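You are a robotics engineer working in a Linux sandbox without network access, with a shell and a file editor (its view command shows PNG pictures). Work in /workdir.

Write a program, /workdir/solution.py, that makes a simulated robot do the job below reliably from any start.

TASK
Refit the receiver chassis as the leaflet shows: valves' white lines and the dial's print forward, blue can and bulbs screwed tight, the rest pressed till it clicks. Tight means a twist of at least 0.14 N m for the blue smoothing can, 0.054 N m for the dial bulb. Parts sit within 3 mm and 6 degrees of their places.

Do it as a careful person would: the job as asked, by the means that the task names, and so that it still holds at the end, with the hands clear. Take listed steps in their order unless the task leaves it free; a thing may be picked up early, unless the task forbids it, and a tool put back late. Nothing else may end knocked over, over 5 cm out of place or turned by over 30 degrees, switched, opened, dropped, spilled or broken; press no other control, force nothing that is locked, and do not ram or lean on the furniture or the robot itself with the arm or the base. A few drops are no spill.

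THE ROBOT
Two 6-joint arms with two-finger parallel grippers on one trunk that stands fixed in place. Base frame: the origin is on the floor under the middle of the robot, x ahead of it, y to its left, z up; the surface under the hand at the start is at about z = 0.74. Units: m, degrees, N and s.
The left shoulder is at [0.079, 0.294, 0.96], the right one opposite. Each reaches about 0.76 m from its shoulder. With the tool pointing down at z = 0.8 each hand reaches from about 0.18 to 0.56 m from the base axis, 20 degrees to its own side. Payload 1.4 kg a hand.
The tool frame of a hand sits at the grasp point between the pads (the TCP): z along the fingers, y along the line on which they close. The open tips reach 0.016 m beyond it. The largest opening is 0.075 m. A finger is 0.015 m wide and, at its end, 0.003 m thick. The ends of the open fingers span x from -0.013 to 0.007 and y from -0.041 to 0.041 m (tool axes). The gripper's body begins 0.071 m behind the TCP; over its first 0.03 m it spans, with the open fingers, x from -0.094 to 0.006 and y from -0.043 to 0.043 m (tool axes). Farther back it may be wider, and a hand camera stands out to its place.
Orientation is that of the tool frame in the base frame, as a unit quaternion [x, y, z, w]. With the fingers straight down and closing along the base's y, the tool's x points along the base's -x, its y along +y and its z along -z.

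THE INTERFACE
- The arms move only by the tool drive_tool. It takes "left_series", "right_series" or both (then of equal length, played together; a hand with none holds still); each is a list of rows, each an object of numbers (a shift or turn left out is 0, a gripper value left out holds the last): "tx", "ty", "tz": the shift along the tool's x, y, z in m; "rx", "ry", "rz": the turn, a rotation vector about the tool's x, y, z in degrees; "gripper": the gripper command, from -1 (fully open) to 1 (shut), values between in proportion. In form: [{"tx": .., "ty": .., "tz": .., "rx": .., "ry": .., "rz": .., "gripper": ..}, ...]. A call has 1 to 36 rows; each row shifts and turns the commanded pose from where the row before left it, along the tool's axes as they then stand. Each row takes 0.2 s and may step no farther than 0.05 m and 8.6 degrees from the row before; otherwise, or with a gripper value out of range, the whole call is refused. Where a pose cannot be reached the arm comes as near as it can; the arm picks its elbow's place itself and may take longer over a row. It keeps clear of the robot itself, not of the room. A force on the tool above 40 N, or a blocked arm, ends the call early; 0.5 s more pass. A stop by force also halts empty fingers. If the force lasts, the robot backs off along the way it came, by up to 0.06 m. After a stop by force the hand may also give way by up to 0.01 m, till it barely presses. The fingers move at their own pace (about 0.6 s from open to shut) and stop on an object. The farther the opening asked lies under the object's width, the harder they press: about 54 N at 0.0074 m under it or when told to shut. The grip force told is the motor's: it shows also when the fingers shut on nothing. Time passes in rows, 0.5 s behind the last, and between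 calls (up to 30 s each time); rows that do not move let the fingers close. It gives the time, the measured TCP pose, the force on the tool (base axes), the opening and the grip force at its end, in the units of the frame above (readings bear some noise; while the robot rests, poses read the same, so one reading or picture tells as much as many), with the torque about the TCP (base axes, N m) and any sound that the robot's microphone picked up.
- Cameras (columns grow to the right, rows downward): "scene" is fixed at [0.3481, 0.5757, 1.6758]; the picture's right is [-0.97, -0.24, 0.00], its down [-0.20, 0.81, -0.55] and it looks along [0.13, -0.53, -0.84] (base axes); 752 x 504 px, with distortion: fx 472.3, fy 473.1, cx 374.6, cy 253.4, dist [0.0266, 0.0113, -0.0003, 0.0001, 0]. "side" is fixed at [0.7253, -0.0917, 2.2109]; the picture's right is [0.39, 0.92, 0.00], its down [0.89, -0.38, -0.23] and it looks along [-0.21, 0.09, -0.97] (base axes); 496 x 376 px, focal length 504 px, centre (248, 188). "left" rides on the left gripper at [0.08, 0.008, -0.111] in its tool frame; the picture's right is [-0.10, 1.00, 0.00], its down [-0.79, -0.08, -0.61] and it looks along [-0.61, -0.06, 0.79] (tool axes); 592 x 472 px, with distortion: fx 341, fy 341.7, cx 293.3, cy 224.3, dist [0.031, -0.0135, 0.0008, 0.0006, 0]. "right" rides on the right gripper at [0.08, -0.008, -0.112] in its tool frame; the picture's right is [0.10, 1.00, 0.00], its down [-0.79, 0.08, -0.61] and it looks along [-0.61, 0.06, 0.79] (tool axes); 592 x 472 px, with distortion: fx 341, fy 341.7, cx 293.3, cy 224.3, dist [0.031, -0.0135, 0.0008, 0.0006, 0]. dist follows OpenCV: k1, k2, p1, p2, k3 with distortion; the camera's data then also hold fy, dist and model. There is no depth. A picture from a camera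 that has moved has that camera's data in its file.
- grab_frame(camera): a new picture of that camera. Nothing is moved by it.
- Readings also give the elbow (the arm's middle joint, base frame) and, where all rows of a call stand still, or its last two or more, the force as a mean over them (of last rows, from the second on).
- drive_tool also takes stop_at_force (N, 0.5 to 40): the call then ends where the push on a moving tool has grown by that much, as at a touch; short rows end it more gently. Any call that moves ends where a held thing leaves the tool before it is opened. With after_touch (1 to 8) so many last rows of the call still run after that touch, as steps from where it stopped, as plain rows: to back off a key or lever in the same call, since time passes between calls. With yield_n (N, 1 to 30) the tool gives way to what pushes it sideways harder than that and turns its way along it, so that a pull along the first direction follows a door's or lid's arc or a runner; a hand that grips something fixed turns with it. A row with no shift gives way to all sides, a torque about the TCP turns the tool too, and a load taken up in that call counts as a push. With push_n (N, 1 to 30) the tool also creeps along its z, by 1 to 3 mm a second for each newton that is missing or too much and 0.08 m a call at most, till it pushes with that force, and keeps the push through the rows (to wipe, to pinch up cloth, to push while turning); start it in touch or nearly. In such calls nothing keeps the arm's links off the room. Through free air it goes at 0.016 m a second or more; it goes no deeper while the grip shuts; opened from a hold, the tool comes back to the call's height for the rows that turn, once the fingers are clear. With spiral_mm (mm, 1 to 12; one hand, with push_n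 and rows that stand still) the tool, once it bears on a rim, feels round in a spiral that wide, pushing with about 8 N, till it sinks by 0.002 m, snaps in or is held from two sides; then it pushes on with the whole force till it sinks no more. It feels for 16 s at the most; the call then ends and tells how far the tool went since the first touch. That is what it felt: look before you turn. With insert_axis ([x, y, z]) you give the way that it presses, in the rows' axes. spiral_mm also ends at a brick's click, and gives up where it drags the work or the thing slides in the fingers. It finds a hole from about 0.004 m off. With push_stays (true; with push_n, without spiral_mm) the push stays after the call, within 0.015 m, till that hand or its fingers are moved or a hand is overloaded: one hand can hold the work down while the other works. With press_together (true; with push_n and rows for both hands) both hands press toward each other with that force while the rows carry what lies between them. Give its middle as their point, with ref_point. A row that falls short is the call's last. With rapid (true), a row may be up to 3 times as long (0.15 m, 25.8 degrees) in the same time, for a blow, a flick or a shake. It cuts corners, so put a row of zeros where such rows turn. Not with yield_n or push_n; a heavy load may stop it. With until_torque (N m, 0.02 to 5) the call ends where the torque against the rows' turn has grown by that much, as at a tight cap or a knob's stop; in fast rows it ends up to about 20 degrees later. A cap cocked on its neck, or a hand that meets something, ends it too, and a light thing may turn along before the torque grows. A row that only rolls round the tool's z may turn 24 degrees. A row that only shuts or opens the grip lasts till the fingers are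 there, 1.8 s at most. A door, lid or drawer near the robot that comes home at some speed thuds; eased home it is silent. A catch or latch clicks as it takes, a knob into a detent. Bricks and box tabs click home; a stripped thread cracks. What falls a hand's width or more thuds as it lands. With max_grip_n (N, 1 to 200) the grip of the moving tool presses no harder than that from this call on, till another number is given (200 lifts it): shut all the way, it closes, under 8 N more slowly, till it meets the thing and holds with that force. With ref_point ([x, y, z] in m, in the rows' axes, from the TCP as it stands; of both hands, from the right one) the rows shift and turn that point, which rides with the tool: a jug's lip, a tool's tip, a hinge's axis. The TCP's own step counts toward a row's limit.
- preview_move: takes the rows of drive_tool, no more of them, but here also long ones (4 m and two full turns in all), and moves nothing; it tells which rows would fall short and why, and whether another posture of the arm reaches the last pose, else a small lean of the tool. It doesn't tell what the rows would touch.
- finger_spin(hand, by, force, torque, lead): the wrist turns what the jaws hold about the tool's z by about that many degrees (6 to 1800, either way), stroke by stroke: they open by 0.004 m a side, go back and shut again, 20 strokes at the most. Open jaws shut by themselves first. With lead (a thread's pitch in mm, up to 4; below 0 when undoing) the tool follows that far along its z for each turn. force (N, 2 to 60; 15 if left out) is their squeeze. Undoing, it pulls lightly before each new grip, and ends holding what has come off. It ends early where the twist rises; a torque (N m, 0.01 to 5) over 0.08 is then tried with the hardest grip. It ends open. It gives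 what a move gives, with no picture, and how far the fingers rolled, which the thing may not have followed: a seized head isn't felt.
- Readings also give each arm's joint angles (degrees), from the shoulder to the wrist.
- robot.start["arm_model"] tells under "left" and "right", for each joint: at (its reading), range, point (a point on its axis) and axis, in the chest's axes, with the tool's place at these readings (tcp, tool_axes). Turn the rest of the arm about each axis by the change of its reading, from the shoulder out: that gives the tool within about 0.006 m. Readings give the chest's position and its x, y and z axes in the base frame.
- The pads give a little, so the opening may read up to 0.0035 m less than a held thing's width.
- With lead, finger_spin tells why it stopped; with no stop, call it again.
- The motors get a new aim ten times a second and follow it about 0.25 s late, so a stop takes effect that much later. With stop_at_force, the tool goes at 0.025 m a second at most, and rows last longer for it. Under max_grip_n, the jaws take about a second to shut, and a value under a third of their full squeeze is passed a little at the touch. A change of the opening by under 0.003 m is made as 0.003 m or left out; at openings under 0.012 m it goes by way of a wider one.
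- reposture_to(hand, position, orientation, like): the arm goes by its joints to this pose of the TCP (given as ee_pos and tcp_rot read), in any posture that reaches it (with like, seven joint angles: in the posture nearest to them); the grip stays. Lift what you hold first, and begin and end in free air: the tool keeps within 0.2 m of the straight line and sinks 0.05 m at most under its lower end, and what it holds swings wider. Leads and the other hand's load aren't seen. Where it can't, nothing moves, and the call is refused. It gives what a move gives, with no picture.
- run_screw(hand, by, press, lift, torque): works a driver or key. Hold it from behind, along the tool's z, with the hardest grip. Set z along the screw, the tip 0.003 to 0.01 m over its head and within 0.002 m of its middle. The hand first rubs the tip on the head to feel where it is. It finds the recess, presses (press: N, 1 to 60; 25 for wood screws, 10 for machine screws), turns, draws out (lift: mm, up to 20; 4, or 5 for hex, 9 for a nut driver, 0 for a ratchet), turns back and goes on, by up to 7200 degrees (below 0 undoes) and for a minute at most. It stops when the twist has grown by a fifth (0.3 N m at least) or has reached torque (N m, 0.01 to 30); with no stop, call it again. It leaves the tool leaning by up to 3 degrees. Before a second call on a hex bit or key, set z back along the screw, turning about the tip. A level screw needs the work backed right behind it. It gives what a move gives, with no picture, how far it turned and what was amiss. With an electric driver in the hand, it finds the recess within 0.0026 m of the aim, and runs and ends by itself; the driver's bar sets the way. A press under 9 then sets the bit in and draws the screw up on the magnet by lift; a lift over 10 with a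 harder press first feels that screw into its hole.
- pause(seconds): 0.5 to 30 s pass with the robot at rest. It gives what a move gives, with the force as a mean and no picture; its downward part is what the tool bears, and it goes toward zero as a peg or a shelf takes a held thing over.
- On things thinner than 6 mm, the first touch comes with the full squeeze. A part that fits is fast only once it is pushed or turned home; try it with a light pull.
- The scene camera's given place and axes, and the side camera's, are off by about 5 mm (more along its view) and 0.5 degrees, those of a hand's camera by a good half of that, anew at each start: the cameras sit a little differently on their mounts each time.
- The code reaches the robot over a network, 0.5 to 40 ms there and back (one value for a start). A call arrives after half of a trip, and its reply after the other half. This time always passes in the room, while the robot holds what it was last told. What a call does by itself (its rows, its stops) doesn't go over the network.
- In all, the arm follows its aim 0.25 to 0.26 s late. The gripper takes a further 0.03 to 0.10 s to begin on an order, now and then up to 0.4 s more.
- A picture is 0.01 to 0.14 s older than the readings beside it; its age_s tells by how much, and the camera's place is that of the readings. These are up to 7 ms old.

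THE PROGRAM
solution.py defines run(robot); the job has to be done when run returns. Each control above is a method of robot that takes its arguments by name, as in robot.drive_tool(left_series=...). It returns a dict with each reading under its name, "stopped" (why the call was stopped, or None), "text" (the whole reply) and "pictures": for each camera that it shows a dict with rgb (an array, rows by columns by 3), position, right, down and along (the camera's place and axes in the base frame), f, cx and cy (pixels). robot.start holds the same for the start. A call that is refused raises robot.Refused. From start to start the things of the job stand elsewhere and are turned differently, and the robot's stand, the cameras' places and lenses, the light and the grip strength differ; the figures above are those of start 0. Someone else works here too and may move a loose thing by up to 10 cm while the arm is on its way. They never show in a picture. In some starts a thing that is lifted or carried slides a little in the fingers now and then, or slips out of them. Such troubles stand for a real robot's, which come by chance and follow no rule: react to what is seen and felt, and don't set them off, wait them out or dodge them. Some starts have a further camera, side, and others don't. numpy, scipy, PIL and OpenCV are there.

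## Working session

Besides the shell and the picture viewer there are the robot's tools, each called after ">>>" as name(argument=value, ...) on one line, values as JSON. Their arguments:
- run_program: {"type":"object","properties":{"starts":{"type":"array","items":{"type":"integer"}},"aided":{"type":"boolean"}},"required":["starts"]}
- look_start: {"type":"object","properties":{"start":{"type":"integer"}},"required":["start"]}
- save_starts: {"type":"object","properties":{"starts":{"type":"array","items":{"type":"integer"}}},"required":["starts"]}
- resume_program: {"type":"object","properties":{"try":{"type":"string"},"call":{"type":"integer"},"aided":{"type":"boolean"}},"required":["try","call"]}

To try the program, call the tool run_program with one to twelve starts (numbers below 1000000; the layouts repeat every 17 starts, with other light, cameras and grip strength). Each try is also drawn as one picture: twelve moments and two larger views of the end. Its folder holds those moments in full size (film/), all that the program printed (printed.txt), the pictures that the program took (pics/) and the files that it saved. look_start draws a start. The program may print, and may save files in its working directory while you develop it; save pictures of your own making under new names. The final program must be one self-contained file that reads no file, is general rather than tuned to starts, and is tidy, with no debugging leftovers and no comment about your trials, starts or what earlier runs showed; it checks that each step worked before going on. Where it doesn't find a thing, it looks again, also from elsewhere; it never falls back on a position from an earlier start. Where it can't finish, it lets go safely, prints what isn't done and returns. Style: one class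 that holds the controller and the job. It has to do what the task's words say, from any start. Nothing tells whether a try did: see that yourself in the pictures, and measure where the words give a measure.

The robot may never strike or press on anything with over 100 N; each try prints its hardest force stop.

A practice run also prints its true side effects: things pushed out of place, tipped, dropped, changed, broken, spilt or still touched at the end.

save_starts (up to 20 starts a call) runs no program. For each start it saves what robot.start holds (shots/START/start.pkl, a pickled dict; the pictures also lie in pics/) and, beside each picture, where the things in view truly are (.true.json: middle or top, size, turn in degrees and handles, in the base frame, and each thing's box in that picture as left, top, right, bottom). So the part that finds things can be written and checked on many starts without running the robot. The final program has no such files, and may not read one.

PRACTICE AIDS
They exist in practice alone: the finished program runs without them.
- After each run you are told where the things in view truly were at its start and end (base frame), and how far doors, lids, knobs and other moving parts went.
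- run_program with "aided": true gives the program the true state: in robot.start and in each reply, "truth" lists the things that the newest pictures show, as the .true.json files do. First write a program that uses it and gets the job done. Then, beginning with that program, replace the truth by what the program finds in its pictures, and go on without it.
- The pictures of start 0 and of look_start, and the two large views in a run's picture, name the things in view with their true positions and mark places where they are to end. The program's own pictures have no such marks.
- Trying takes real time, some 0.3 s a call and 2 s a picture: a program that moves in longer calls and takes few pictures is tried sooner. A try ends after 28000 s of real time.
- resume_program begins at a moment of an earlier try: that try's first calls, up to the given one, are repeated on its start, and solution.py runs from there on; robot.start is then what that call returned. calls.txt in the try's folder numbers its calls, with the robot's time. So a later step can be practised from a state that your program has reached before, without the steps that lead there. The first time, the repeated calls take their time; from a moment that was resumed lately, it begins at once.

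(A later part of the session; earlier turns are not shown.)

```bash
cd /workdir && wc -l src/* && cat build.sh && cat src/a_geom.py
```

```text
  455 src/a_geom.py
  181 src/b_models.py
   32 src/c0_head.py
  153 src/c_track.py
  117 src/d_move.py
   73 src/e_look.py
   90 src/f_find.py
   46 src/g_plan.py
  166 src/h_work.py
   14 src/j_job.py
 1327 total
#!/bin/bash
# build.sh [extra files appended]
cd /workdir; cat src/a_geom.py src/b_models.py src/c0_head.py src/c_track.py src/d_move.py $(ls src/[e-z]_*.py 2>/dev/null) > core.py; cat core.py "$@" > solution.py; python -m py_compile solution.py
import itertools
from functools import partial
from types import SimpleNamespace as Data

import cv2
import numpy as np
from scipy.spatial import ConvexHull
from scipy.spatial.distance import cdist
from scipy.spatial.transform import Rotation

MM = 0.001
DEG = np.pi / 180
UP = np.array([0.0, 0.0, 1.0])
HANDS = ("left", "right")


# ---------------------------------------------------------------- rigid frames

def rot(vector):
    return cv2.Rodrigues(np.asarray(vector, float))[0]


def rotvec(matrix):
    return Rotation.from_matrix(matrix).as_rotvec()


def frame(rotation=None, origin=(0, 0, 0)):
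    out = np.eye(4)
    if rotation is not None:
        out[:3, :3] = rotation
    out[:3, 3] = origin
    return out


def level(origin, yaw=0.0):
    """An upright frame, turned by yaw degrees."""
    return frame(rot(UP * yaw * DEG), origin)


def inv(pose):
    return frame(pose[:3, :3].T, -pose[:3, :3].T @ pose[:3, 3])


def carry(pose, points):
    return np.asarray(points) @ pose[:3, :3].T + pose[:3, 3]


def nudge(six):
    """The frame of a shift and a rotation vector."""
    return frame(rot(six[3:]), six[:3])


def as_six(pose):
    return np.r_[pose[:3, 3], rotvec(pose[:3, :3])]


def adjoint(pose):
    """Turns a small nudge of this frame into the same motion in the room's axes."""
    turn = pose[:3, :3]
    return np.block([[turn, np.cross(pose[:3, 3], turn.T).T], [0 * turn, turn]])


def shifted(pose, by):
    return frame(pose[:3, :3], pose[:3, 3] + by)


def apart(first, second):
    """How far two frames are from each other: millimetres and degrees."""
    six = as_six(inv(first) @ second)
    return length(six[:3]) / MM, length(six[3:]) / DEG


def heading_of(vector):
    return np.arctan2(vector[1], vector[0]) / DEG


def yaw_of(pose):
    return heading_of(pose[:, 0])


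def tilt_of(pose):
    return np.arccos(np.clip(pose[2, 2], -1, 1)) / DEG


def wrap(degrees):
    return (degrees + 180) % 360 - 180


def length(vectors):
    return np.linalg.norm(vectors, axis=-1)


def unit(vectors):
    return vectors / (length(vectors)[..., None] + 1e-12)


# ---------------------------------------------------------------- solids
# A shape is a list of solids. Each solid carries points along its edges, one
# row each: place, tangent, the two faces' normals, crease flag, edge length.

def edge_rows(points, tangents, first, second, crease, step):
    columns = [np.broadcast_to(c, points.shape) for c in (points, tangents, first, second)]
    return np.hstack(columns + [np.tile([float(crease), step], (len(points), 1))])


def lathe(colour, profile, at=(0, 0, 0), trust=1.0):
    """An upright turned solid. The profile (mm) runs (radius, height) from the
    bottom up the outside; a third entry changes the colour from there on."""
    at = np.array(at) * MM
    rz = np.array([p[:2] for p in profile], float) * MM
    colours = []
    for point in profile[:-1]:
        colour = point[2] if len(point) > 2 else colour
        colours.append(colour)
    run = np.diff(rz, axis=0)
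    normal = unit(run[:, ::-1] * [1, -1])
    rows = []
    for i, (radius, height) in enumerate(rz):
        if radius < 0.5 * MM:
            continue
        a, b = max(i - 1, 0), min(i, len(run) - 1)
        count = int(2 * np.pi * radius / MM) + 4
        angle = np.arange(count) * 2 * np.pi / count
        out = np.c_[np.cos(angle), np.sin(angle), 0 * angle]
        crease = a == b or normal[a] @ normal[b] < 0.55 or colours[a] != colours[b]
        rows.append(edge_rows(at + out * radius + UP * height, np.cross(UP, out),
                              out * normal[a, 0] + UP * normal[a, 1],
                              out * normal[b, 0] + UP * normal[b, 1],
                              crease, 2 * np.pi * radius / count))
    middle = (rz[:, 1].min() + rz[:, 1].max()) / 2
    return Data(planes=None, at=at, rz=rz[:-1], run=run, normal=normal, trust=trust,
                colours=np.array(colours, float), edges=np.vstack(rows),
                centre=at + UP * middle, reach=length(rz - [0, middle]).max())


def hull(colour, corners, trust=1.0):
    """The convex solid over the corners (mm)."""
    corners = np.array(list(corners), float) * MM
    mesh = ConvexHull(corners)
    rows = []
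    for a, neighbours in enumerate(mesh.neighbors):
        for k, b in enumerate(neighbours):
            first, second = mesh.equations[a, :3], mesh.equations[b, :3]
            if b < a or first @ second > 0.99999:
                continue
            p, q = corners[np.sort(np.delete(mesh.simplices[a], k))]
            count = int(length(q - p) / MM) + 1
            points = p + np.outer((np.arange(count) + 0.5) / count, q - p)
            rows.append(edge_rows(points, unit(q - p), first, second, first @ second < 0.55,
                                  length(q - p) / count))
    centre = (corners.min(0) + corners.max(0)) / 2
    return Data(planes=np.unique(mesh.equations.round(8), axis=0), trust=trust,
                colours=np.array([colour], float), edges=np.vstack(rows),
                centre=centre, reach=length(corners - centre).max())


def block(colour, xs, ys, zs, at=(0, 0, 0), trust=1.0):
    return hull(colour, np.array(list(itertools.product(xs, ys, zs))) + at, trust)


def hit_solid(solid, eye, rays):
    """Where unit rays meet a solid: distance, surface normal and colour."""
    if solid.planes is not None:
        normals = solid.planes[:, :3]
        slope = rays @ normals.T
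        t = -(normals @ eye + solid.planes[:, 3]) / np.where(slope == 0, 1e-12, slope)
        entry = np.where(slope < 0, t, -np.inf)
        near, far = entry.max(1), np.where(slope >= 0, t, np.inf).min(1)
        return (np.where((near < far) & (near > 0), near, np.inf), normals[entry.argmax(1)],
                np.repeat(solid.colours, len(rays), 0))
    o = eye - solid.at
    nr, nz = solid.normal.T
    dx, dy, dz = rays.T[:, :, None]
    rest = (solid.normal * solid.rz).sum(1) - nz * o[2]
    a = nr ** 2 * (dx ** 2 + dy ** 2) - (nz * dz) ** 2 + 1e-15
    b = nr ** 2 * (o[0] * dx + o[1] * dy) + rest * nz * dz
    root = np.sqrt(np.maximum(b * b - a * (nr ** 2 * (o[0] ** 2 + o[1] ** 2) - rest ** 2), 0))
    t = np.stack([(-b - root) / a, (-b + root) / a])
    r = np.hypot(o[0] + t * dx, o[1] + t * dy) - solid.rz[:, 0]
    z = o[2] + t * dz - solid.rz[:, 1]
    along = (r * solid.run[:, 0] + z * solid.run[:, 1]) / (solid.run ** 2).sum(1)
    on = (np.abs(r * nr + z * nz) < 1e-6) & (along >= 0) & (along <= 1) & (t > 0)
    t = np.where(on, t, np.inf).min(0)
    face, t = t.argmin(1), t.min(1)
    out = unit((o + np.minimum(t, 9)[:, None] * rays) * [1, 1, 0])
    return t, out * nr[face, None] + UP * nz[face, None], solid.colours[face]


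def cast(scene, rays):
    """Trace unit rays through a scene {name: (shape, pose in the camera)}: for
    each the distance, the shaded colour and the number of the thing met."""
    depth, owner = np.full(len(rays), np.inf), np.full(len(rays), -1)
    colour = np.tile(np.array(BACKDROP, float), (len(rays), 1))
    for number, (shape, pose) in enumerate(scene.values()):
        eye, local = inv(pose)[:3, 3], rays @ pose[:3, :3]
        for solid in shape:
            to = solid.centre - eye
            near = np.flatnonzero(np.maximum(local @ to, 0) ** 2 > to @ to - solid.reach ** 2)
            if len(near):
                t, normal, paint = hit_solid(solid, eye, local[near])
                front = t < depth[near]
                near = near[front]
                depth[near], owner[near] = t[front], number
                colour[near] = paint[front] * (0.72 + 0.28 * normal[front, 2:])
    return depth, colour, owner


def contour(solid, eye):
    """The creases and silhouette of a solid that face the eye: place, tangent, length."""
    rows = solid.edges
    view = eye - rows[:, :3]
    first, second = (view * rows[:, 6:9]).sum(1) > 0, (view * rows[:, 9:12]).sum(1) > 0
    found = [rows[(first != second) | (first & (rows[:, 12] > 0))][:, [0, 1, 2, 3, 4, 5, 13]]]
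    if solid.planes is None:
        o = eye - solid.at
        for (r, z), (dr, dz) in zip(solid.rz, solid.run):
            cosine = (r + dr / dz * (o[2] - z)) / np.hypot(o[0], o[1]) if dz > 1e-5 else 2
            if abs(cosine) < 1:
                count = int(np.hypot(dr, dz) / MM) + 1
                along = (np.arange(count)[:, None] + 0.5) / count
                for angle in np.arctan2(o[1], o[0]) + np.arccos(cosine) * np.array([-1, 1]):
                    out = np.array([np.cos(angle), np.sin(angle), 0])
                    run = out * dr + UP * dz
                    found.append(np.c_[solid.at + out * r + UP * z + along * run,
                                       np.tile(np.r_[unit(run), length(run) / count], (count, 1))])
    return np.vstack(found)


# ---------------------------------------------------------------- pictures

def make_view(picture, camera):
    """A picture with its lens, its given place and its colour gradients."""
    u, _, v = np.linalg.svd(np.array([picture["right"], picture["down"], picture["along"]]).T)
    return softened(Data(image=np.asarray(picture["rgb"], np.float32), camera=camera + " camera",
                         pose=frame(u @ v, picture["position"]),
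                         focal=np.float32([picture["f"], picture.get("fy", picture["f"])]),
                         centre=np.float32([picture["cx"], picture["cy"]]),
                         dist=np.float32(picture.get("dist", np.zeros(5)))), 0.7)


def softened(view, blur):
    image = cv2.GaussianBlur(view.image, (0, 0), blur)
    slope = [cv2.Sobel(image, cv2.CV_32F, *order, scale=0.125) for order in ((1, 0), (0, 1))]
    size = np.sqrt((slope[0] ** 2 + slope[1] ** 2).sum(2))
    return Data(**{**vars(view), "image": image, "slope": slope, "size": size,
                   "grain": 1.0 + 1.5 * float(np.percentile(size[::3, ::3], 35))})


def project(view, points):
    depth = np.maximum(points[..., 2], 1e-3)
    x, y = np.clip(points[..., 0] / depth, -1.5, 1.5), np.clip(points[..., 1] / depth, -1.5, 1.5)
    k1, k2, p1, p2 = view.dist[:4]
    r = x * x + y * y
    k = 1 + k1 * r + k2 * r * r
    bent = [x * k + 2 * p1 * x * y + p2 * (r + 2 * x * x), y * k + p1 * (r + 2 * y * y) + 2 * p2 * x * y]
    return np.stack(bent, -1) * view.focal + view.centre


def lens_slope(view, points):
    """How pixels move with their points: (point, 2, 3)."""
    here = project(view, points)
    return np.stack([project(view, points + step) - here for step in np.eye(3) * 1e-5], -1) / 1e-5


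def rays_of(view, pixels):
    flat = ((np.asarray(pixels, float) - view.centre) / view.focal).reshape(-1, 1, 2)
    flat = cv2.undistortPoints(flat, np.eye(3), view.dist).reshape(-1, 2)
    return unit(np.c_[flat, np.ones(len(flat))])


def in_picture(view, pixels, margin=3):
    return ((pixels > margin) & (pixels < np.array(view.size.shape[::-1]) - 1 - margin)).all(-1)


def sample(image, pixels):
    return cv2.remap(image, pixels.astype(np.float32), None, cv2.INTER_LINEAR)


def expected_edges(view, scene, name, spacing):
    """The edge points of one thing that the camera should see, about spacing
    pixels apart, with their normals and the change of colour across them."""
    shape, pose = scene[name]
    eye = inv(pose)[:3, 3]
    rows = [contour(solid, eye) for solid in shape]
    solid = np.repeat(np.arange(len(shape)), [len(r) for r in rows])
    trust, rows = np.array([s.trust for s in shape])[solid], np.vstack(rows)
    points = carry(pose, rows[:, :3])
    pixels = project(view, points)
    run = project(view, carry(pose, rows[:, :3] + rows[:, 3:6] * rows[:, 6:])) - pixels
    walked = np.cumsum(length(run) * trust * (in_picture(view, pixels) & (points[:, 2] > 0.02)))
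    keep = np.flatnonzero(np.diff(walked // spacing, prepend=0))
    if not len(keep):
        return None
    pixels, normals = pixels[keep], unit(run[keep, ::-1] * [1, -1])
    sides = rays_of(view, np.r_[pixels - 0.8 * normals, pixels + 0.8 * normals])
    depth, colour, owner = (np.array(np.split(a, 2)) for a in cast(scene, sides))
    away = length(points[keep])
    step = colour[1] - colour[0]
    seen = ((depth.min(0) > 0.985 * away - 0.003) & (owner == list(scene).index(name)).any(0)
            & (length(step) > 12))
    if not seen.any():
        return None
    return Data(points=rows[keep[seen], :3], pixels=pixels[seen], normals=normals[seen],
                step=unit(step[seen]), weight=np.minimum(length(step[seen]) / 70, 1),
                open=(owner < 0).any(0)[seen], solid=solid[keep[seen]])


def edge_response(view, edges, pixels, strict=False):
    """How strongly the picture changes as expected at pixels (edge, trial, 2):
    the plain gradient, and its share of all change there (at most 1)."""
    across = sum(sample(view.slope[k], pixels) * edges.normals[:, None, k, None] for k in (0, 1))
    plain = (across * edges.step[:, None]).sum(2)
    if not strict:
        plain = np.where(edges.open[:, None], length(across), plain)
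    return plain, plain / (sample(view.size, pixels) + view.grain)


def match_edges(view, edges, pixels, reach):
    """Seek each edge along its normal: the offset in pixels and how sure it is."""
    offsets = np.arange(-reach - 0.5, reach + 0.6, 0.5)
    plain, share = edge_response(view, edges, pixels[:, None] + offsets[:, None] * edges.normals[:, None])
    before, here, after = plain[:, :-2], plain[:, 1:-1], plain[:, 2:]
    sure = np.where((here >= before) & (here > after) & (share[:, 1:-1] > 0.3), share[:, 1:-1], 0)
    best = (sure * np.exp(-0.5 * (offsets[1:-1] / reach) ** 2)).argmax(1)
    row = np.arange(len(best))
    low, high = plain[row, np.maximum(best - 1, 0)], plain[row, np.minimum(best + 3, len(offsets) - 1)]
    fine = np.clip(0.5 * (high - low) / np.maximum(2 * here[row, best] - low - high, 1e-6), -0.5, 0.5)
    return offsets[best + 1] + fine, sure[row, best]


# ---------------------------------------------------------------- arms

# An arm's errors: six joint offsets, four sags (per N m), and the misalignment of its foot.
ARM_ERRORS = np.r_[np.zeros(6), np.array([0.04, 0.12, 0.3, 1.2]) * DEG, np.zeros(6)]
ARM_SPREAD = np.r_[np.array([0.7, 0.7, 1, 1.5, 1.8, 2, 0.05, 0.1, 0.3, 0.7]) * DEG, [2.5 * MM] * 3, [0.7 * DEG] * 3]
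PLAY = np.array([1.5, 1.5, 1.5, 0.3, 0.3, 0.3])
STIFFNESS = np.array([80, 80, 80, 10, 10, 10]) * DEG
WIGGLE = np.array([0.6, 0.9, -0.9, 1.2, 1.2, 1.2])


def make_arm(model, chest):
    real = [0, 1, 3, 4, 5, 6]
    u, _, v = np.linalg.svd(np.array(model["tool_axes"]).T)
    return Data(real=real, at=np.array(model["at"])[real], range=np.array(model["range"])[real],
                points=carry(chest, np.array(model["point"])[real]),
                axes=unit(np.array(model["axis"])[real]) @ chest[:3, :3].T,
                tool=chest @ frame(u @ v, model["tcp"]))


def chain(arm, joints):
    """The tool's pose, and each joint's axis and a point on it."""
    pose, axes, points = np.eye(4), [], []
    for axis, point, angle in zip(arm.axes, arm.points, (joints - arm.at) * DEG):
        axes.append(pose[:3, :3] @ axis)
        points.append(carry(pose, point))
        turn = rot(axis * angle)
        pose = pose @ frame(turn, point - turn @ point)
    return pose @ arm.tool, np.array(axes), np.array(points)


def joint_terms(arm, joints):
    """Each joint's error is a fixed offset plus a sag under the weight beyond it."""
    tool, axes, points = chain(arm, joints)
    places = np.vstack([points[1:], carry(tool, (-0.044, 0, -0.09))])
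    weights = 9.81 * np.triu(np.tile([0, 1.2, 0.9, 0.4, 0.4, 0.6], (6, 1)))
    lever = weights @ places - weights.sum(1)[:, None] * points
    load = lever[:, 0] * axes[:, 1] - lever[:, 1] * axes[:, 0]
    return np.hstack([np.eye(6), np.diag(load)[:, 1:5]])


def solve_arm(arm, pose):
    """The joint angles for a tool pose, and the degrees to spare (below 0: out of reach)."""
    wrist = carry(pose, (-0.044, 0, -0.1663))
    out = wrist - arm.points[0]
    swing = np.arctan2(out[1], out[0])
    local = rot(-swing * UP) @ pose[:3, :3]
    lean, pitch = np.arcsin(np.clip(local[1, 2], -1, 1)), np.arctan2(local[0, 2], local[2, 2]) % (2 * np.pi)
    roll = yaw_of((rot((0, pitch, 0)) @ rot((-lean, 0, 0))).T @ local)
    far = np.hypot(out[0], out[1]) - 0.02 - 0.074 * np.sin(pitch)
    high = wrist[2] - arm.points[1, 2] - 0.074 * np.cos(pitch)
    upper, fore = length(np.diff(arm.points[1:4], axis=0))
    cosine = (far ** 2 + high ** 2 - upper ** 2 - fore ** 2) / (2 * upper * fore)
    bend = np.arccos(np.clip(cosine, -1, 1))
    shoulder = (np.arctan2(far, high) - np.arctan2(fore * np.sin(bend), upper + fore * np.cos(bend))) / DEG
    elbow, side = bend / DEG + 13.76, -np.sign(arm.axes[0, 2])
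    joints = np.array([-side * swing / DEG, shoulder, elbow, pitch / DEG - shoulder - elbow,
                       90 + side * lean / DEG, -side * roll])
    stretch = (upper + fore - np.hypot(far, high)) / MM
    return joints, min((joints - arm.range[:, 0]).min(), (arm.range[:, 1] - joints).min(), stretch / 2)


def bent(arm, aim, by):
    """The pose that results when the joints are turned on from this one."""
    joints = solve_arm(arm, aim)[0]
    return chain(arm, joints + by)[0] @ inv(chain(arm, joints)[0]) @ aim


def shaken(arm, aims):
    """These poses with a wiggle of the joints that fades at the end: it lets their friction go."""
    sizes = [0.4] * (len(aims) - 1) + [1, 0.8, 0.6, 0.45, 0.3, 0.15, 0]
    return [bent(arm, aims[min(k, len(aims) - 1)], WIGGLE * size * (-1) ** (len(aims) - 1 - k))
            for k, size in enumerate(sizes)]


def loaded(arm, aim, force, point, torque=(0, 0, 0)):
    """The aim that makes the soft joints, held at a pose, bear on a point with this force and torque."""
    _, axes, points = chain(arm, solve_arm(arm, aim)[0])
    return bent(arm, aim, (np.cross(axes, point - points) @ force + axes @ torque) / STIFFNESS)


def leaning(yaw, lean):
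    """The tool's orientation with level jaws, leaning from straight down toward the heading yaw."""
    return rot(yaw * DEG * UP) @ rot((0, -lean * DEG, 0)) @ np.diag([-1.0, 1.0, -1.0])


def reading(reply, hand):
    return frame(Rotation.from_quat(reply[hand + "_tcp_rot"]).as_matrix(), reply[hand + "_ee_pos"])


def other_than(hand):
    return HANDS[hand == HANDS[0]]


def fingers_of(hand):
    return [hand + " first finger", hand + " second finger"]


def straight(start, end, step, turn=7):
    """Poses on the straight way, at most step metres and turn degrees apart."""
    shift, spin = end[:3, 3] - start[:3, 3], rotvec(end[:3, :3] @ start[:3, :3].T)
    count = int(max(length(shift) / step, length(spin) / DEG / turn)) + 1
    return [frame(rot(spin * u) @ start[:3, :3], start[:3, 3] + shift * u)
            for u in np.arange(1, count + 1) / count]


def swung(arm, start, end, step, turn=7):
    """Poses on the way that turns all joints evenly."""
    first, last = solve_arm(arm, start)[0], solve_arm(arm, end)[0]
    way = [start] + [chain(arm, joints)[0] for joints in np.linspace(first, last, 120)[1:-1]] + [end]
    poses = [start]
    for here, beyond in zip(way, way[1:]):
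        six = as_six(inv(poses[-1]) @ beyond)
        if length(six[:3]) > step or length(six[3:]) > turn * DEG:
            poses += straight(poses[-1], here, step, turn)
    return poses[1:] + straight(poses[-1], end, step, turn)


def raised(arm, pose, height):
    """The pose lifted to a height, leaning out or in as far as the reach there demands."""
    lifted = shifted(pose, UP * (height - pose[2, 3]))
    axis = unit(np.cross(pose[:3, 3] - arm.points[0], UP))
    tried = [frame(rot(axis * lean * DEG) @ pose[:3, :3], lifted[:3, 3])
             for lean in sorted(range(-45, 46, 3), key=abs)]
    slack = np.array([solve_arm(arm, pose)[1] for pose in tried])
    return tried[np.minimum(slack, 3).argmax()]
```

```bash
cd /workdir && cat src/b_models.py src/c0_head.py src/c_track.py
```

```text
# ---------------------------------------------------------------- what the things look like
# Sizes in mm. Every thing has its origin under its middle, x to its back, y to the left.

STEEL, BROWN, IVORY, ZINC = (150, 148, 138), (50, 26, 18), (215, 208, 188), (95, 88, 78)
BRASS, BLACK, MAT, WOOD = (165, 118, 25), (32, 31, 29), (65, 95, 68), (175, 132, 88)
COPPER, BLUE, GREEN, CREAM = (170, 70, 25), (35, 58, 135), (25, 95, 55), (225, 200, 150)
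TIN, RED, GOLD, GREY = (175, 172, 160), (185, 28, 22), (170, 128, 32), (118, 116, 114)
GRIPPER, BACKDROP = (45, 43, 40), (175, 155, 125)

TABLE_Z = 0.74
DECK, BACK_ROW, MIDDLE_ROW, FRONT_ROW = 42, 58.7, -9.3, -71.3


def white_line(top):
    return [block(IVORY, (-15.5, -15.3), (-1.55, 1.55), (25.8, top)), block(IVORY, (-13.2, -13), (-1.55, 1.55), (11, 17.8))]


def valve(colour, height):
    return [lathe(BROWN, [(0, 0), (12.9, 0), (12.9, 17.8, colour), (14.9, 25.8), (15.25, height / 2 + 6),
                          (13.7, height - 19.7), (10.1, height - 10.8), (3.2, height - 6.2, BRASS),
                          (3.2, height - 0.4), (0, height - 0.4)])] + white_line(height - 31)


GLASS_VALVE = [lathe(BROWN, [(0, 0), (12.9, 0), (12.9, 17.8), (0, 17.8)]),
               lathe((110, 105, 92), [(12.9, 17.8), (14.9, 25.8), (15.25, 52), (14.4, 77), (0, 77)], trust=0),
               lathe((75, 68, 60), [(14.4, 77), (12.3, 84), (7, 90), (0, 92)], trust=0.5)] + white_line(67)
SCREEN = [lathe(TIN, [(20.1, 0), (20.1, 62), (17.4, 62, (70, 68, 62)), (17.4, 0)])]
COIL_CAN = [lathe(BROWN, [(0, 0), (9.5, 0), (9.5, 10, COPPER), (16.7, 10), (16.7, 64), (14.7, 66), (3, 66, BLACK), (0, 66)])]
BLUE_CAN = [lathe(ZINC, [(0, 0), (7.8, 0), (7.8, 11, BLUE), (15.8, 11), (15.8, 68.5), (14.3, 70), (13, 70, STEEL), (0, 70)])]
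DRUM = [lathe(BRASS, [(0, 0), (6, 0), (6, 11.7, CREAM), (25, 11.7), (25, 24), (6, 24, BRASS), (0, 24)])]
PLUG = [lathe(GREEN, [(0, 0), (7.3, 0), (7.3, 9), (10.7, 9), (10.7, 24), (9.7, 25), (0, 25)])]
BULB = [lathe(BRASS, [(0, 0), (4.7, 0), (4.7, 14.6, IVORY), (6.7, 19.6), (7.5, 23.1), (7, 26.6), (5.5, 30.1), (0, 31)])]
DIAL = [block((24, 26, 20), (-2, 2), (-74.8, 74.8), (0, 56)), block(RED, (-2.4, -2.2), (-2, 2), (2, 54)),
        *(block(GOLD, (-2.2, -2), (y - 0.9, y + 0.9), (2.4, 53.6), trust=0.5) for y in (-70.3, 70.3)),
        *(block(GOLD, (-2.2, -2), (-69.4, 69.4), (z - 0.9, z + 0.9), trust=0.3) for z in (3.3, 52.7))]
TRAY = [block(WOOD, (-92, 92), (-60, 60), (0, 15))]
STAND = [block(WOOD, (-19.8, 19.8), (-50, 50), (0, 17.7))]
LEAFLET = [hull((205, 190, 165), [(x, y, z) for y in (-212, 212) for x, z in ((0, 2), (3, 0), (146, 262), (149, 260))], 0.3)]
BENCH = [block(MAT, (-400, 400), (-480, 480), (-1, 0), trust=0.15),
         block(WOOD, (-700, 420), (-520, -490), (0, 700), trust=0)]


def part(shape, hand, seat, rim, width, grips, pad=4, over=0, keyed=False, twist=0.0, turns=np.arange(-180, 180, 7.5)):
    opening = (width + 14) * MM
    return Data(**locals())


# The leaflet's steps, in their order. seat: where the part's foot ends on the chassis; rim: the
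# height at which it enters; width and grips: across the jaws, and the heights to hold it at;
# pad: how far beyond the TCP it is held; over: how far it slides down a valve before it enters;
# twist: the torque that counts as tight.
PARTS = {
    "gold valve": part(valve(GOLD, 82), "left", (BACK_ROW, -2, 42.3), 54, 30.5, (44,), keyed=True),
    "red valve": part(valve(RED, 82), "left", (BACK_ROW, 128, 42.3), 54, 30.5, (44,), keyed=True),
    "first screen": part(SCREEN, "left", (BACK_ROW, -2, 42), 54, 40, (46,), over=72),
    "second screen": part(SCREEN, "left", (BACK_ROW, 128, 42), 54, 40, (46,), over=72),
    "first coil can": part(COIL_CAN, "right", (BACK_ROW, 63, 42.5), 52, 33.5, (52,)),
    "second coil can": part(COIL_CAN, "right", (BACK_ROW, -67.1, 42.5), 52, 33.5, (52,)),
    "black valve": part(valve(BLACK, 86), "left", (MIDDLE_ROW, -66, 42.3), 54, 30.5, (46,), keyed=True),
    "glass valve": part(GLASS_VALVE, "left", (MIDDLE_ROW, -2, 42.3), 54, 30.5, (50,), keyed=True),
    "grey valve": part(valve(GREY, 74), "left", (MIDDLE_ROW, 62, 42.3), 54, 30.5, (40,), keyed=True),
    "blue can": part(BLUE_CAN, "right", (MIDDLE_ROW, -130, 42.7), 53, 31.6, (56,), twist=0.14),
    "tuning drum": part(DRUM, "left", (MIDDLE_ROW, 128, 71), 82, 50, (20,), pad=9),
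    "voltage plug": part(PLUG, "right", (FRONT_ROW, -142, 42), 51, 21.4, (20,), pad=12),
    "first bulb": part(BULB, "right", (FRONT_ROW, 102, 56), 66.5, 15, (23,), pad=10, twist=0.054),
    "second bulb": part(BULB, "right", (FRONT_ROW, -102, 56), 66.5, 15, (23,), pad=10, twist=0.054),
    "dial glass": part(DIAL, "right", (-73.3, 0, 42), 66, 4, (44,), keyed=True, turns=(-90, 90)),
}

# The racks, and the places (mm) of the holes that are cut in them for the parts.
RACKS = {
    "valve tray": {"gold valve": (-64, -33), "red valve": (0, -33), "black valve": (64, -33),
                   "tuning drum": (-64, 33), "grey valve": (0, 33), "glass valve": (64, 33)},
    "can tray": {"second bulb": (-64, -33), "blue can": (0, -33), "second coil can": (64, -33),
                 "first bulb": (-64, 33), "voltage plug": (0, 33), "first coil can": (64, 33)},
    "dial stand": {"dial glass": (0, 0)},
}
HOLE_FLOOR = 6
SCREW_GRIP = 24  # N: the pads slip before a thread can strip
NOWHERE = level((0, 0, -5))


def chassis_shape():
    def ring(colour, name, outer, inner, top, floor=()):
        return lathe(colour, [(outer, DECK), (outer, top), (inner + 1.3, top), (inner, top - 1.3), (inner, DECK + 0.2), *floor],
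                     PARTS[name].seat[:2] + (0,))

    tuner = (MIDDLE_ROW, 128, 0)
    shape = [block(STEEL, (-94, 94), (-161.5, 161.5), (4.2, DECK), trust=0.5),
             block((125, 112, 95), (-22, 22), (-22, 22), (69.3, 70.8), tuner),
             block((80, 75, 65), (-22, 22), (-22, 22), (DECK, 43.5), tuner, trust=0.3),
             lathe((70, 65, 60), [(17, DECK), (17, 69.3)], tuner, trust=0),
             lathe(BRASS, [(2.9, 70.8), (2.9, 81.1), (1.9, 82.1), (0, 82.1)], tuner),
             block(BLACK, (33.9, 87.4), (-157.9, -104.3), (47.9, 73.7)),
             block(BLACK, (38, 83.4), (-154, -108.3), (73.7, 88), trust=0),
             ring(ZINC, "blue can", 14.9, 8.2, 52.9), ring(BROWN, "voltage plug", 12.8, 7.7, 51)]
    shape += [ring(BROWN, name, 16.9, 13.5, 53.8, [(0, DECK + 0.2)]) for name in PARTS if "valve" in name]
    shape += [ring(IVORY, name, 17, 9.8, 51.7) for name in PARTS if "coil" in name]
    for side in (1, -1):
        shape.append(lathe(BROWN, [(6.7, DECK), (6.7, 55.8, BRASS), (7.5, 55.8), (7.5, 66.6),
                                   (4.7, 66.6, BROWN), (4.7, 55.8), (0, 55.8)], (FRONT_ROW, side * 102, 0)))
        shape += [block(BLACK, (face * 2.8, face * 5.4), (side * 62.1, side * 79.5), (DECK, 65.9), (-73.3, 0, 0))
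                  for face in (1, -1)]
    return shape


def finger_shape(side):
    tip = [(3.7, 0.2, 15.7), (-7.1, 0.2, 17.2), (3.7, 2.6, 15.7), (-7.1, 2.6, 17.2)]
    knuckle = [(3.7, 0.2, -11), (3.7, 7.4, -11), (-19.3, 0.2, 4.2), (-19.3, 4.2, 4.2)]
    root = [(3.7, 24.3, -51.6), (-54.9, 0.2, -51.6), (-54.9, 20, -51.6), (3.7, 0.2, -51.6)]
    return [hull(GRIPPER, np.array(tip + knuckle) * [1, side, 1]),
            hull(GRIPPER, np.array(knuckle + root) * [1, side, 1]),
            block(GRIPPER, (-70, 4), (0, side * 25), (-70, -50), trust=0)]


CHASSIS = chassis_shape()
PALM = [block(GRIPPER, (-94, 7), (-50, 50), (-110, -59), trust=0)]
FINGERS = {side: finger_shape(side) for side in (1, -1)}


def fixture(shape, hands, xs, ys, yaws=(0, -22, 22)):
    return Data(shape=shape, hands=hands, places=[level((x, y, TABLE_Z), yaw) for yaw in yaws for y in ys for x in xs])


# What stands on the bench, which hands look at it, and the middles of the fields in which it is sought.
FIELD = (35, 35, 0, 0, 0, 4)
FIXTURES = {
    "chassis": fixture(CHASSIS, HANDS, (0.57, 0.39, 0.75), (0, -0.18, 0.18)),
    "leaflet": fixture(LEAFLET, (), (0.75,), (0, -0.18, 0.18)),
    "valve tray": fixture(TRAY, ("left",), (0.52, 0.34, 0.7), (0.2, 0.38)),
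    "first screen": fixture(SCREEN, ("left",), (0.52, 0.34, 0.7), (0.38, 0.2, 0.02), (0,)),
    "second screen": fixture(SCREEN, ("left",), (0.52, 0.34, 0.7), (0.38, 0.2, 0.02), (0,)),
    "can tray": fixture(TRAY, ("right",), (0.52, 0.34, 0.7), (-0.2, -0.38)),
    "dial stand": fixture(STAND, ("right",), (0.52, 0.34, 0.7), (-0.38, -0.2), range(-135, -20, 22)),
}


def outline_points(shape, every):
    return np.vstack([solid.edges[::every, :3] for solid in shape])


FINGER_POINTS = np.vstack([outline_points(FINGERS[1][:1], 5), outline_points(FINGERS[1][1:], 10)])
BODY_POINTS = np.vstack([
    outline_points(PALM + [block(GRIPPER, (-78, -10), (-34, 34), (-200, -110))], 14),
    outline_points([block(GRIPPER, (-10, 85), (-10, 10), (-127, -117))], 9),
    carry(frame(rot((0, -38 * DEG, 0)), np.array([88, 0, -121]) * MM),
          outline_points([block(GRIPPER, (-13, 13), (-21, 21), (-13, 13))], 5))])


def hand_points(gap):
    """Points on the hand and its camera, for keeping clear of things."""
    finger = FINGER_POINTS + [0, gap / 2, 0]
    return np.vstack([finger, finger * [1, -1, 1], BODY_POINTS])


def distance_to(solid, points):
    if solid.planes is not None:
        beyond = points @ solid.planes[:, :3].T + solid.planes[:, 3]
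    else:
        ends = np.vstack([solid.rz, solid.rz + solid.run])
        x, y, z = (points - solid.at).T
        beyond = np.c_[np.hypot(x, y) - ends[:, 0].max(), z - ends[:, 1].max(), ends[:, 1].min() - z]
    return length(np.maximum(beyond, 0)) + np.minimum(beyond.max(1), 0)


def clearance(obstacles, points, enough=0.05):
    """The least distance from the points to the obstacles (shape, inverse pose)."""
    for shape, back in obstacles:
        local = carry(back, points)
        for solid in shape:
            near = local[length(local - solid.centre) < solid.reach + max(enough, 0)]
            if len(near):
                enough = min(enough, distance_to(solid, near).min())
    return enough


def hold_on(spec, lean, turn, height):
    """The tool's pose against a part that it holds at this height (mm)."""
    return frame(leaning(turn, lean), UP * height * MM) @ level((4 * MM, 0, -spec.pad * MM))


class Trouble(Exception):
    """A step did not work out."""


class ChassisRefit:
    """Sees the bench, drives both arms and fits the parts in the leaflet's order."""

    def __init__(self, robot):
        self.robot = robot
        self.nodes, self.arms, self.cov = {}, {}, np.zeros((0, 0))
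        self.done, self.unread, self.sounds = [], set(), ""
        start = robot.start
        chest = frame(np.array(start["chest axes"]).T, start["chest position"])
        self.add("bench", None, level((0.6, 0, TABLE_Z)), BENCH, (10, 10, 0, 0, 0, 0.5))
        self.fixed = [camera for camera in ("scene", "side") if camera in start["pictures"]]
        for camera in self.fixed:
            view = make_view(start["pictures"][camera], camera)
            self.add(view.camera, None, view.pose, spread=(4, 4, 7, 0.4, 0.4, 0.4))
        for hand in HANDS:
            arm = self.arms[hand] = make_arm(start["arm_model"][hand], chest)
            arm.slot, arm.errors = self.new_slot(len(ARM_SPREAD)), ARM_ERRORS.copy()
            self.cov[arm.slot, arm.slot] = np.diag(ARM_SPREAD ** 2)
            arm.aim = arm.read = reading(start, hand)
            arm.mount = inv(arm.read) @ make_view(start["pictures"][hand], hand).pose
            arm.holds, arm.droop, arm.doubt, arm.astray = None, np.zeros(6), 1.0, False
            self.add(hand + " flange", hand, np.eye(4), spread=(1.2, 1.2, 1.2, 0.2, 0.2, 0.2))
            self.add(hand + " hand", hand + " flange", np.eye(4), PALM, PLAY)
            self.add(hand + " camera", hand + " hand", arm.mount, spread=(2.5, 2.5, 3, 0.3, 0.3, 0.3))
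        self.take(start)

    # ------------------------------------------------------------ belief
    # Things, hands and cameras form a tree of frames. One Kalman filter holds
    # the error of every frame against its parent and the arms' joint errors.

    def add(self, name, parent, local, shape=(), spread=(0,) * 6):
        """Enter a frame, or enter it anew, with a spread in mm and degrees."""
        if name in self.nodes:
            slot = self.nodes[name].slot
            self.cov[slot] = self.cov[:, slot] = 0
        else:
            slot = self.new_slot(6)
        self.nodes[name] = Data(parent=parent, local=local, shape=shape, slot=slot)
        self.loosen(name, spread)

    def new_slot(self, size):
        self.cov = np.pad(self.cov, (0, size))
        return slice(len(self.cov) - size, len(self.cov))

    def loosen(self, name, spread, axes=np.eye(4)):
        """Doubt a frame by so many mm and degrees more, along and about the given axes."""
        slot, root = self.nodes[name].slot, adjoint(axes) * spread * np.repeat([MM, DEG], 3)
        self.cov[slot, slot] += root @ root.T

    def pose(self, name, change=None):
        """Where a frame is in the room, optionally under a change of the belief."""
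        if name is None:
            return np.eye(4)
        if name in HANDS:
            arm = self.arms[name]
            return self.true_tool(name, arm.read, arm.joints, 0 if change is None else change[arm.slot])
        node = self.nodes[name]
        pose = self.pose(node.parent, change) @ node.local
        return pose if change is None else pose @ nudge(change[node.slot])

    def twist(self, name):
        """How a frame moves in the room for each entry of the belief."""
        out = np.zeros((6, len(self.cov)))
        if name in HANDS:
            arm = self.arms[name]
            _, axes, points = chain(arm, arm.joints)
            by_joints = np.hstack([np.cross(points, axes), axes]).T @ joint_terms(arm, arm.joints)
            out[:, arm.slot] = np.hstack([by_joints, adjoint(level(arm.points[0]))])
        elif name is not None:
            out = self.twist(self.nodes[name].parent)
            out[:, self.nodes[name].slot] = adjoint(self.pose(name))
        return out

    def true_tool(self, hand, read, joints, change=0):
        """Where the tool truly is when the motors read this pose."""
        arm = self.arms[hand]
        errors, foot = arm.errors + change, level(arm.points[0])
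        bent = chain(arm, joints + joint_terms(arm, joints) @ errors[:10] / DEG)[0]
        return foot @ nudge(errors[10:]) @ inv(foot) @ bent @ inv(chain(arm, joints)[0]) @ read

    def adopt(self, fit):
        for node in self.nodes.values():
            node.local = node.local @ nudge(fit.change[node.slot])
        for arm in self.arms.values():
            arm.errors = arm.errors + fit.change[arm.slot]
        self.cov = (fit.cov + fit.cov.T) / 2

    # ------------------------------------------------------------ fitting shapes to pictures

    def scene_for(self, view, change=None):
        camera = inv(self.pose(view.camera, change))
        return {name: (node.shape, camera @ self.pose(name, change))
                for name, node in self.nodes.items() if len(node.shape)}

    def edges_of(self, view, names, change=None, spacing=4):
        scene = self.scene_for(view, change)
        found = {name: expected_edges(view, scene, name, spacing) for name in names}
        found = {name: edges for name, edges in found.items() if edges}
        if sum(len(edges.points) for edges in found.values()) < 10:
            return None
        keys = vars(next(iter(found.values())))
        edges = Data(**{key: np.concatenate([vars(e)[key] for e in found.values()]) for key in keys})
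        edges.thing = np.repeat(np.arange(len(found)), [len(e.points) for e in found.values()])
        edges.names = list(found)
        edges.twists = [self.twist(name) - self.twist(view.camera) for name in found]
        return edges

    def placed(self, view, edges, change):
        """The edge points in the camera, and how they move there with the belief."""
        camera = inv(self.pose(view.camera, change))
        points = np.zeros_like(edges.points)
        moves = np.zeros(points.shape + (len(self.cov),))
        for k, (name, twist) in enumerate(zip(edges.names, edges.twists)):
            own = edges.thing == k
            room = carry(self.pose(name, change), edges.points[own])
            lever = np.cross(np.eye(3)[:, None], room).transpose(1, 2, 0)
            points[own], moves[own] = carry(camera, room), camera[:3, :3] @ (twist[:3] + lever @ twist[3:])
        return points, moves

    def guesses(self, view, edges, count):
        """Try a grid over what the belief leaves open; the best separate changes."""
        points, moves = self.placed(view, edges, None)
        values, vectors = np.linalg.eigh(self.cov)
        root = vectors * np.sqrt(np.maximum(values, 0))
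        flow = (lens_slope(view, points) @ moves @ root).reshape(-1, len(root))
        power, modes = np.linalg.eigh(flow.T @ flow / len(points))
        size, modes = np.sqrt(np.maximum(power[::-1][:4], 1e-9)), root @ modes[:, ::-1][:, :4]
        step = 2.0
        while np.prod(2 * (3.2 * size // step) + 1) > 40000:
            step *= 1.1
        axes = [np.arange(-(3.2 * s // step), 3.2 * s // step + 1) * step for s in size]
        grid = np.stack(np.meshgrid(*axes), -1).reshape(-1, 4)
        grid = grid[length(grid / size) < 4]
        pick = np.unique(np.linspace(0, len(points) - 1, 160).astype(int))
        few = Data(normals=edges.normals[pick].astype(np.float32), step=edges.step[pick].astype(np.float32))
        soft = softened(view, step / 2.5) if step > 2.5 else view
        shifts = (moves[pick] @ modes / size).transpose(0, 2, 1)
        score = []
        for part in np.array_split(grid, len(grid) // 2000 + 1):
            pixels = project(view, (points[pick, None] + part @ shifts).astype(np.float32))
            score.append(edges.weight[pick] @ edge_response(soft, few, pixels, strict=True)[1])
        score = np.concatenate(score) / edges.weight[pick].sum() - 0.003 * length(grid / size) ** 2
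        best, floor = [], score.max() - 0.4 * abs(score.max())
        while len(best) < count and score.max() >= floor:
            top = grid[score.argmax()]
            best.append(modes @ (top / size))
            score[length(grid - top) < 2.6 * step] = -9
        return best

    def refine(self, view, edges, change, reaches):
        """Pull the edges onto the picture's, weighing that against the belief."""
        for reach in reaches:
            points, moves = self.placed(view, edges, change)
            offset, sure = match_edges(view, edges, project(view, points), reach)
            rows = (edges.normals[:, None] @ lens_slope(view, points) @ moves)[:, 0]
            wanted, left = offset + rows @ change, offset
            for scale in (0.6 * reach, 0.4 * reach, 0.25 * reach):
                weight = sure * edges.weight / (1 + (left / scale) ** 2) ** 2
                weight = weight / (0.5 + weight.sum() / 120)
                known = rows.T * weight
                cov = np.linalg.solve(np.eye(len(self.cov)) + self.cov @ known @ rows, self.cov)
                change = cov @ known @ wanted
                left = wanted - rows @ change
        agree = sure * np.exp(-0.5 * left ** 2) * edges.weight
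        counts = np.bincount(edges.thing, edges.weight)
        return Data(change=change, cov=cov, score=agree.sum() / counts.sum(), count=counts.sum(),
                    each=dict(zip(edges.names, np.bincount(edges.thing, agree) / counts)),
                    counts=dict(zip(edges.names, counts)))

    def fit(self, view, names, tries=4, spacing=4):
        """The best fit of the named things to the picture; None if out of sight."""
        edges = self.edges_of(view, names, spacing=spacing)
        if edges is None:
            return None
        fits = [self.refine(view, edges, guess, (5, 3, 3)) for guess in self.guesses(view, edges, tries)]
        best = max(fits, key=lambda fit: fit.score)
        edges = self.edges_of(view, names, best.change, spacing * 0.75)
        return self.refine(view, edges, best.change, (4, 3, 2.5)) if edges else None
```

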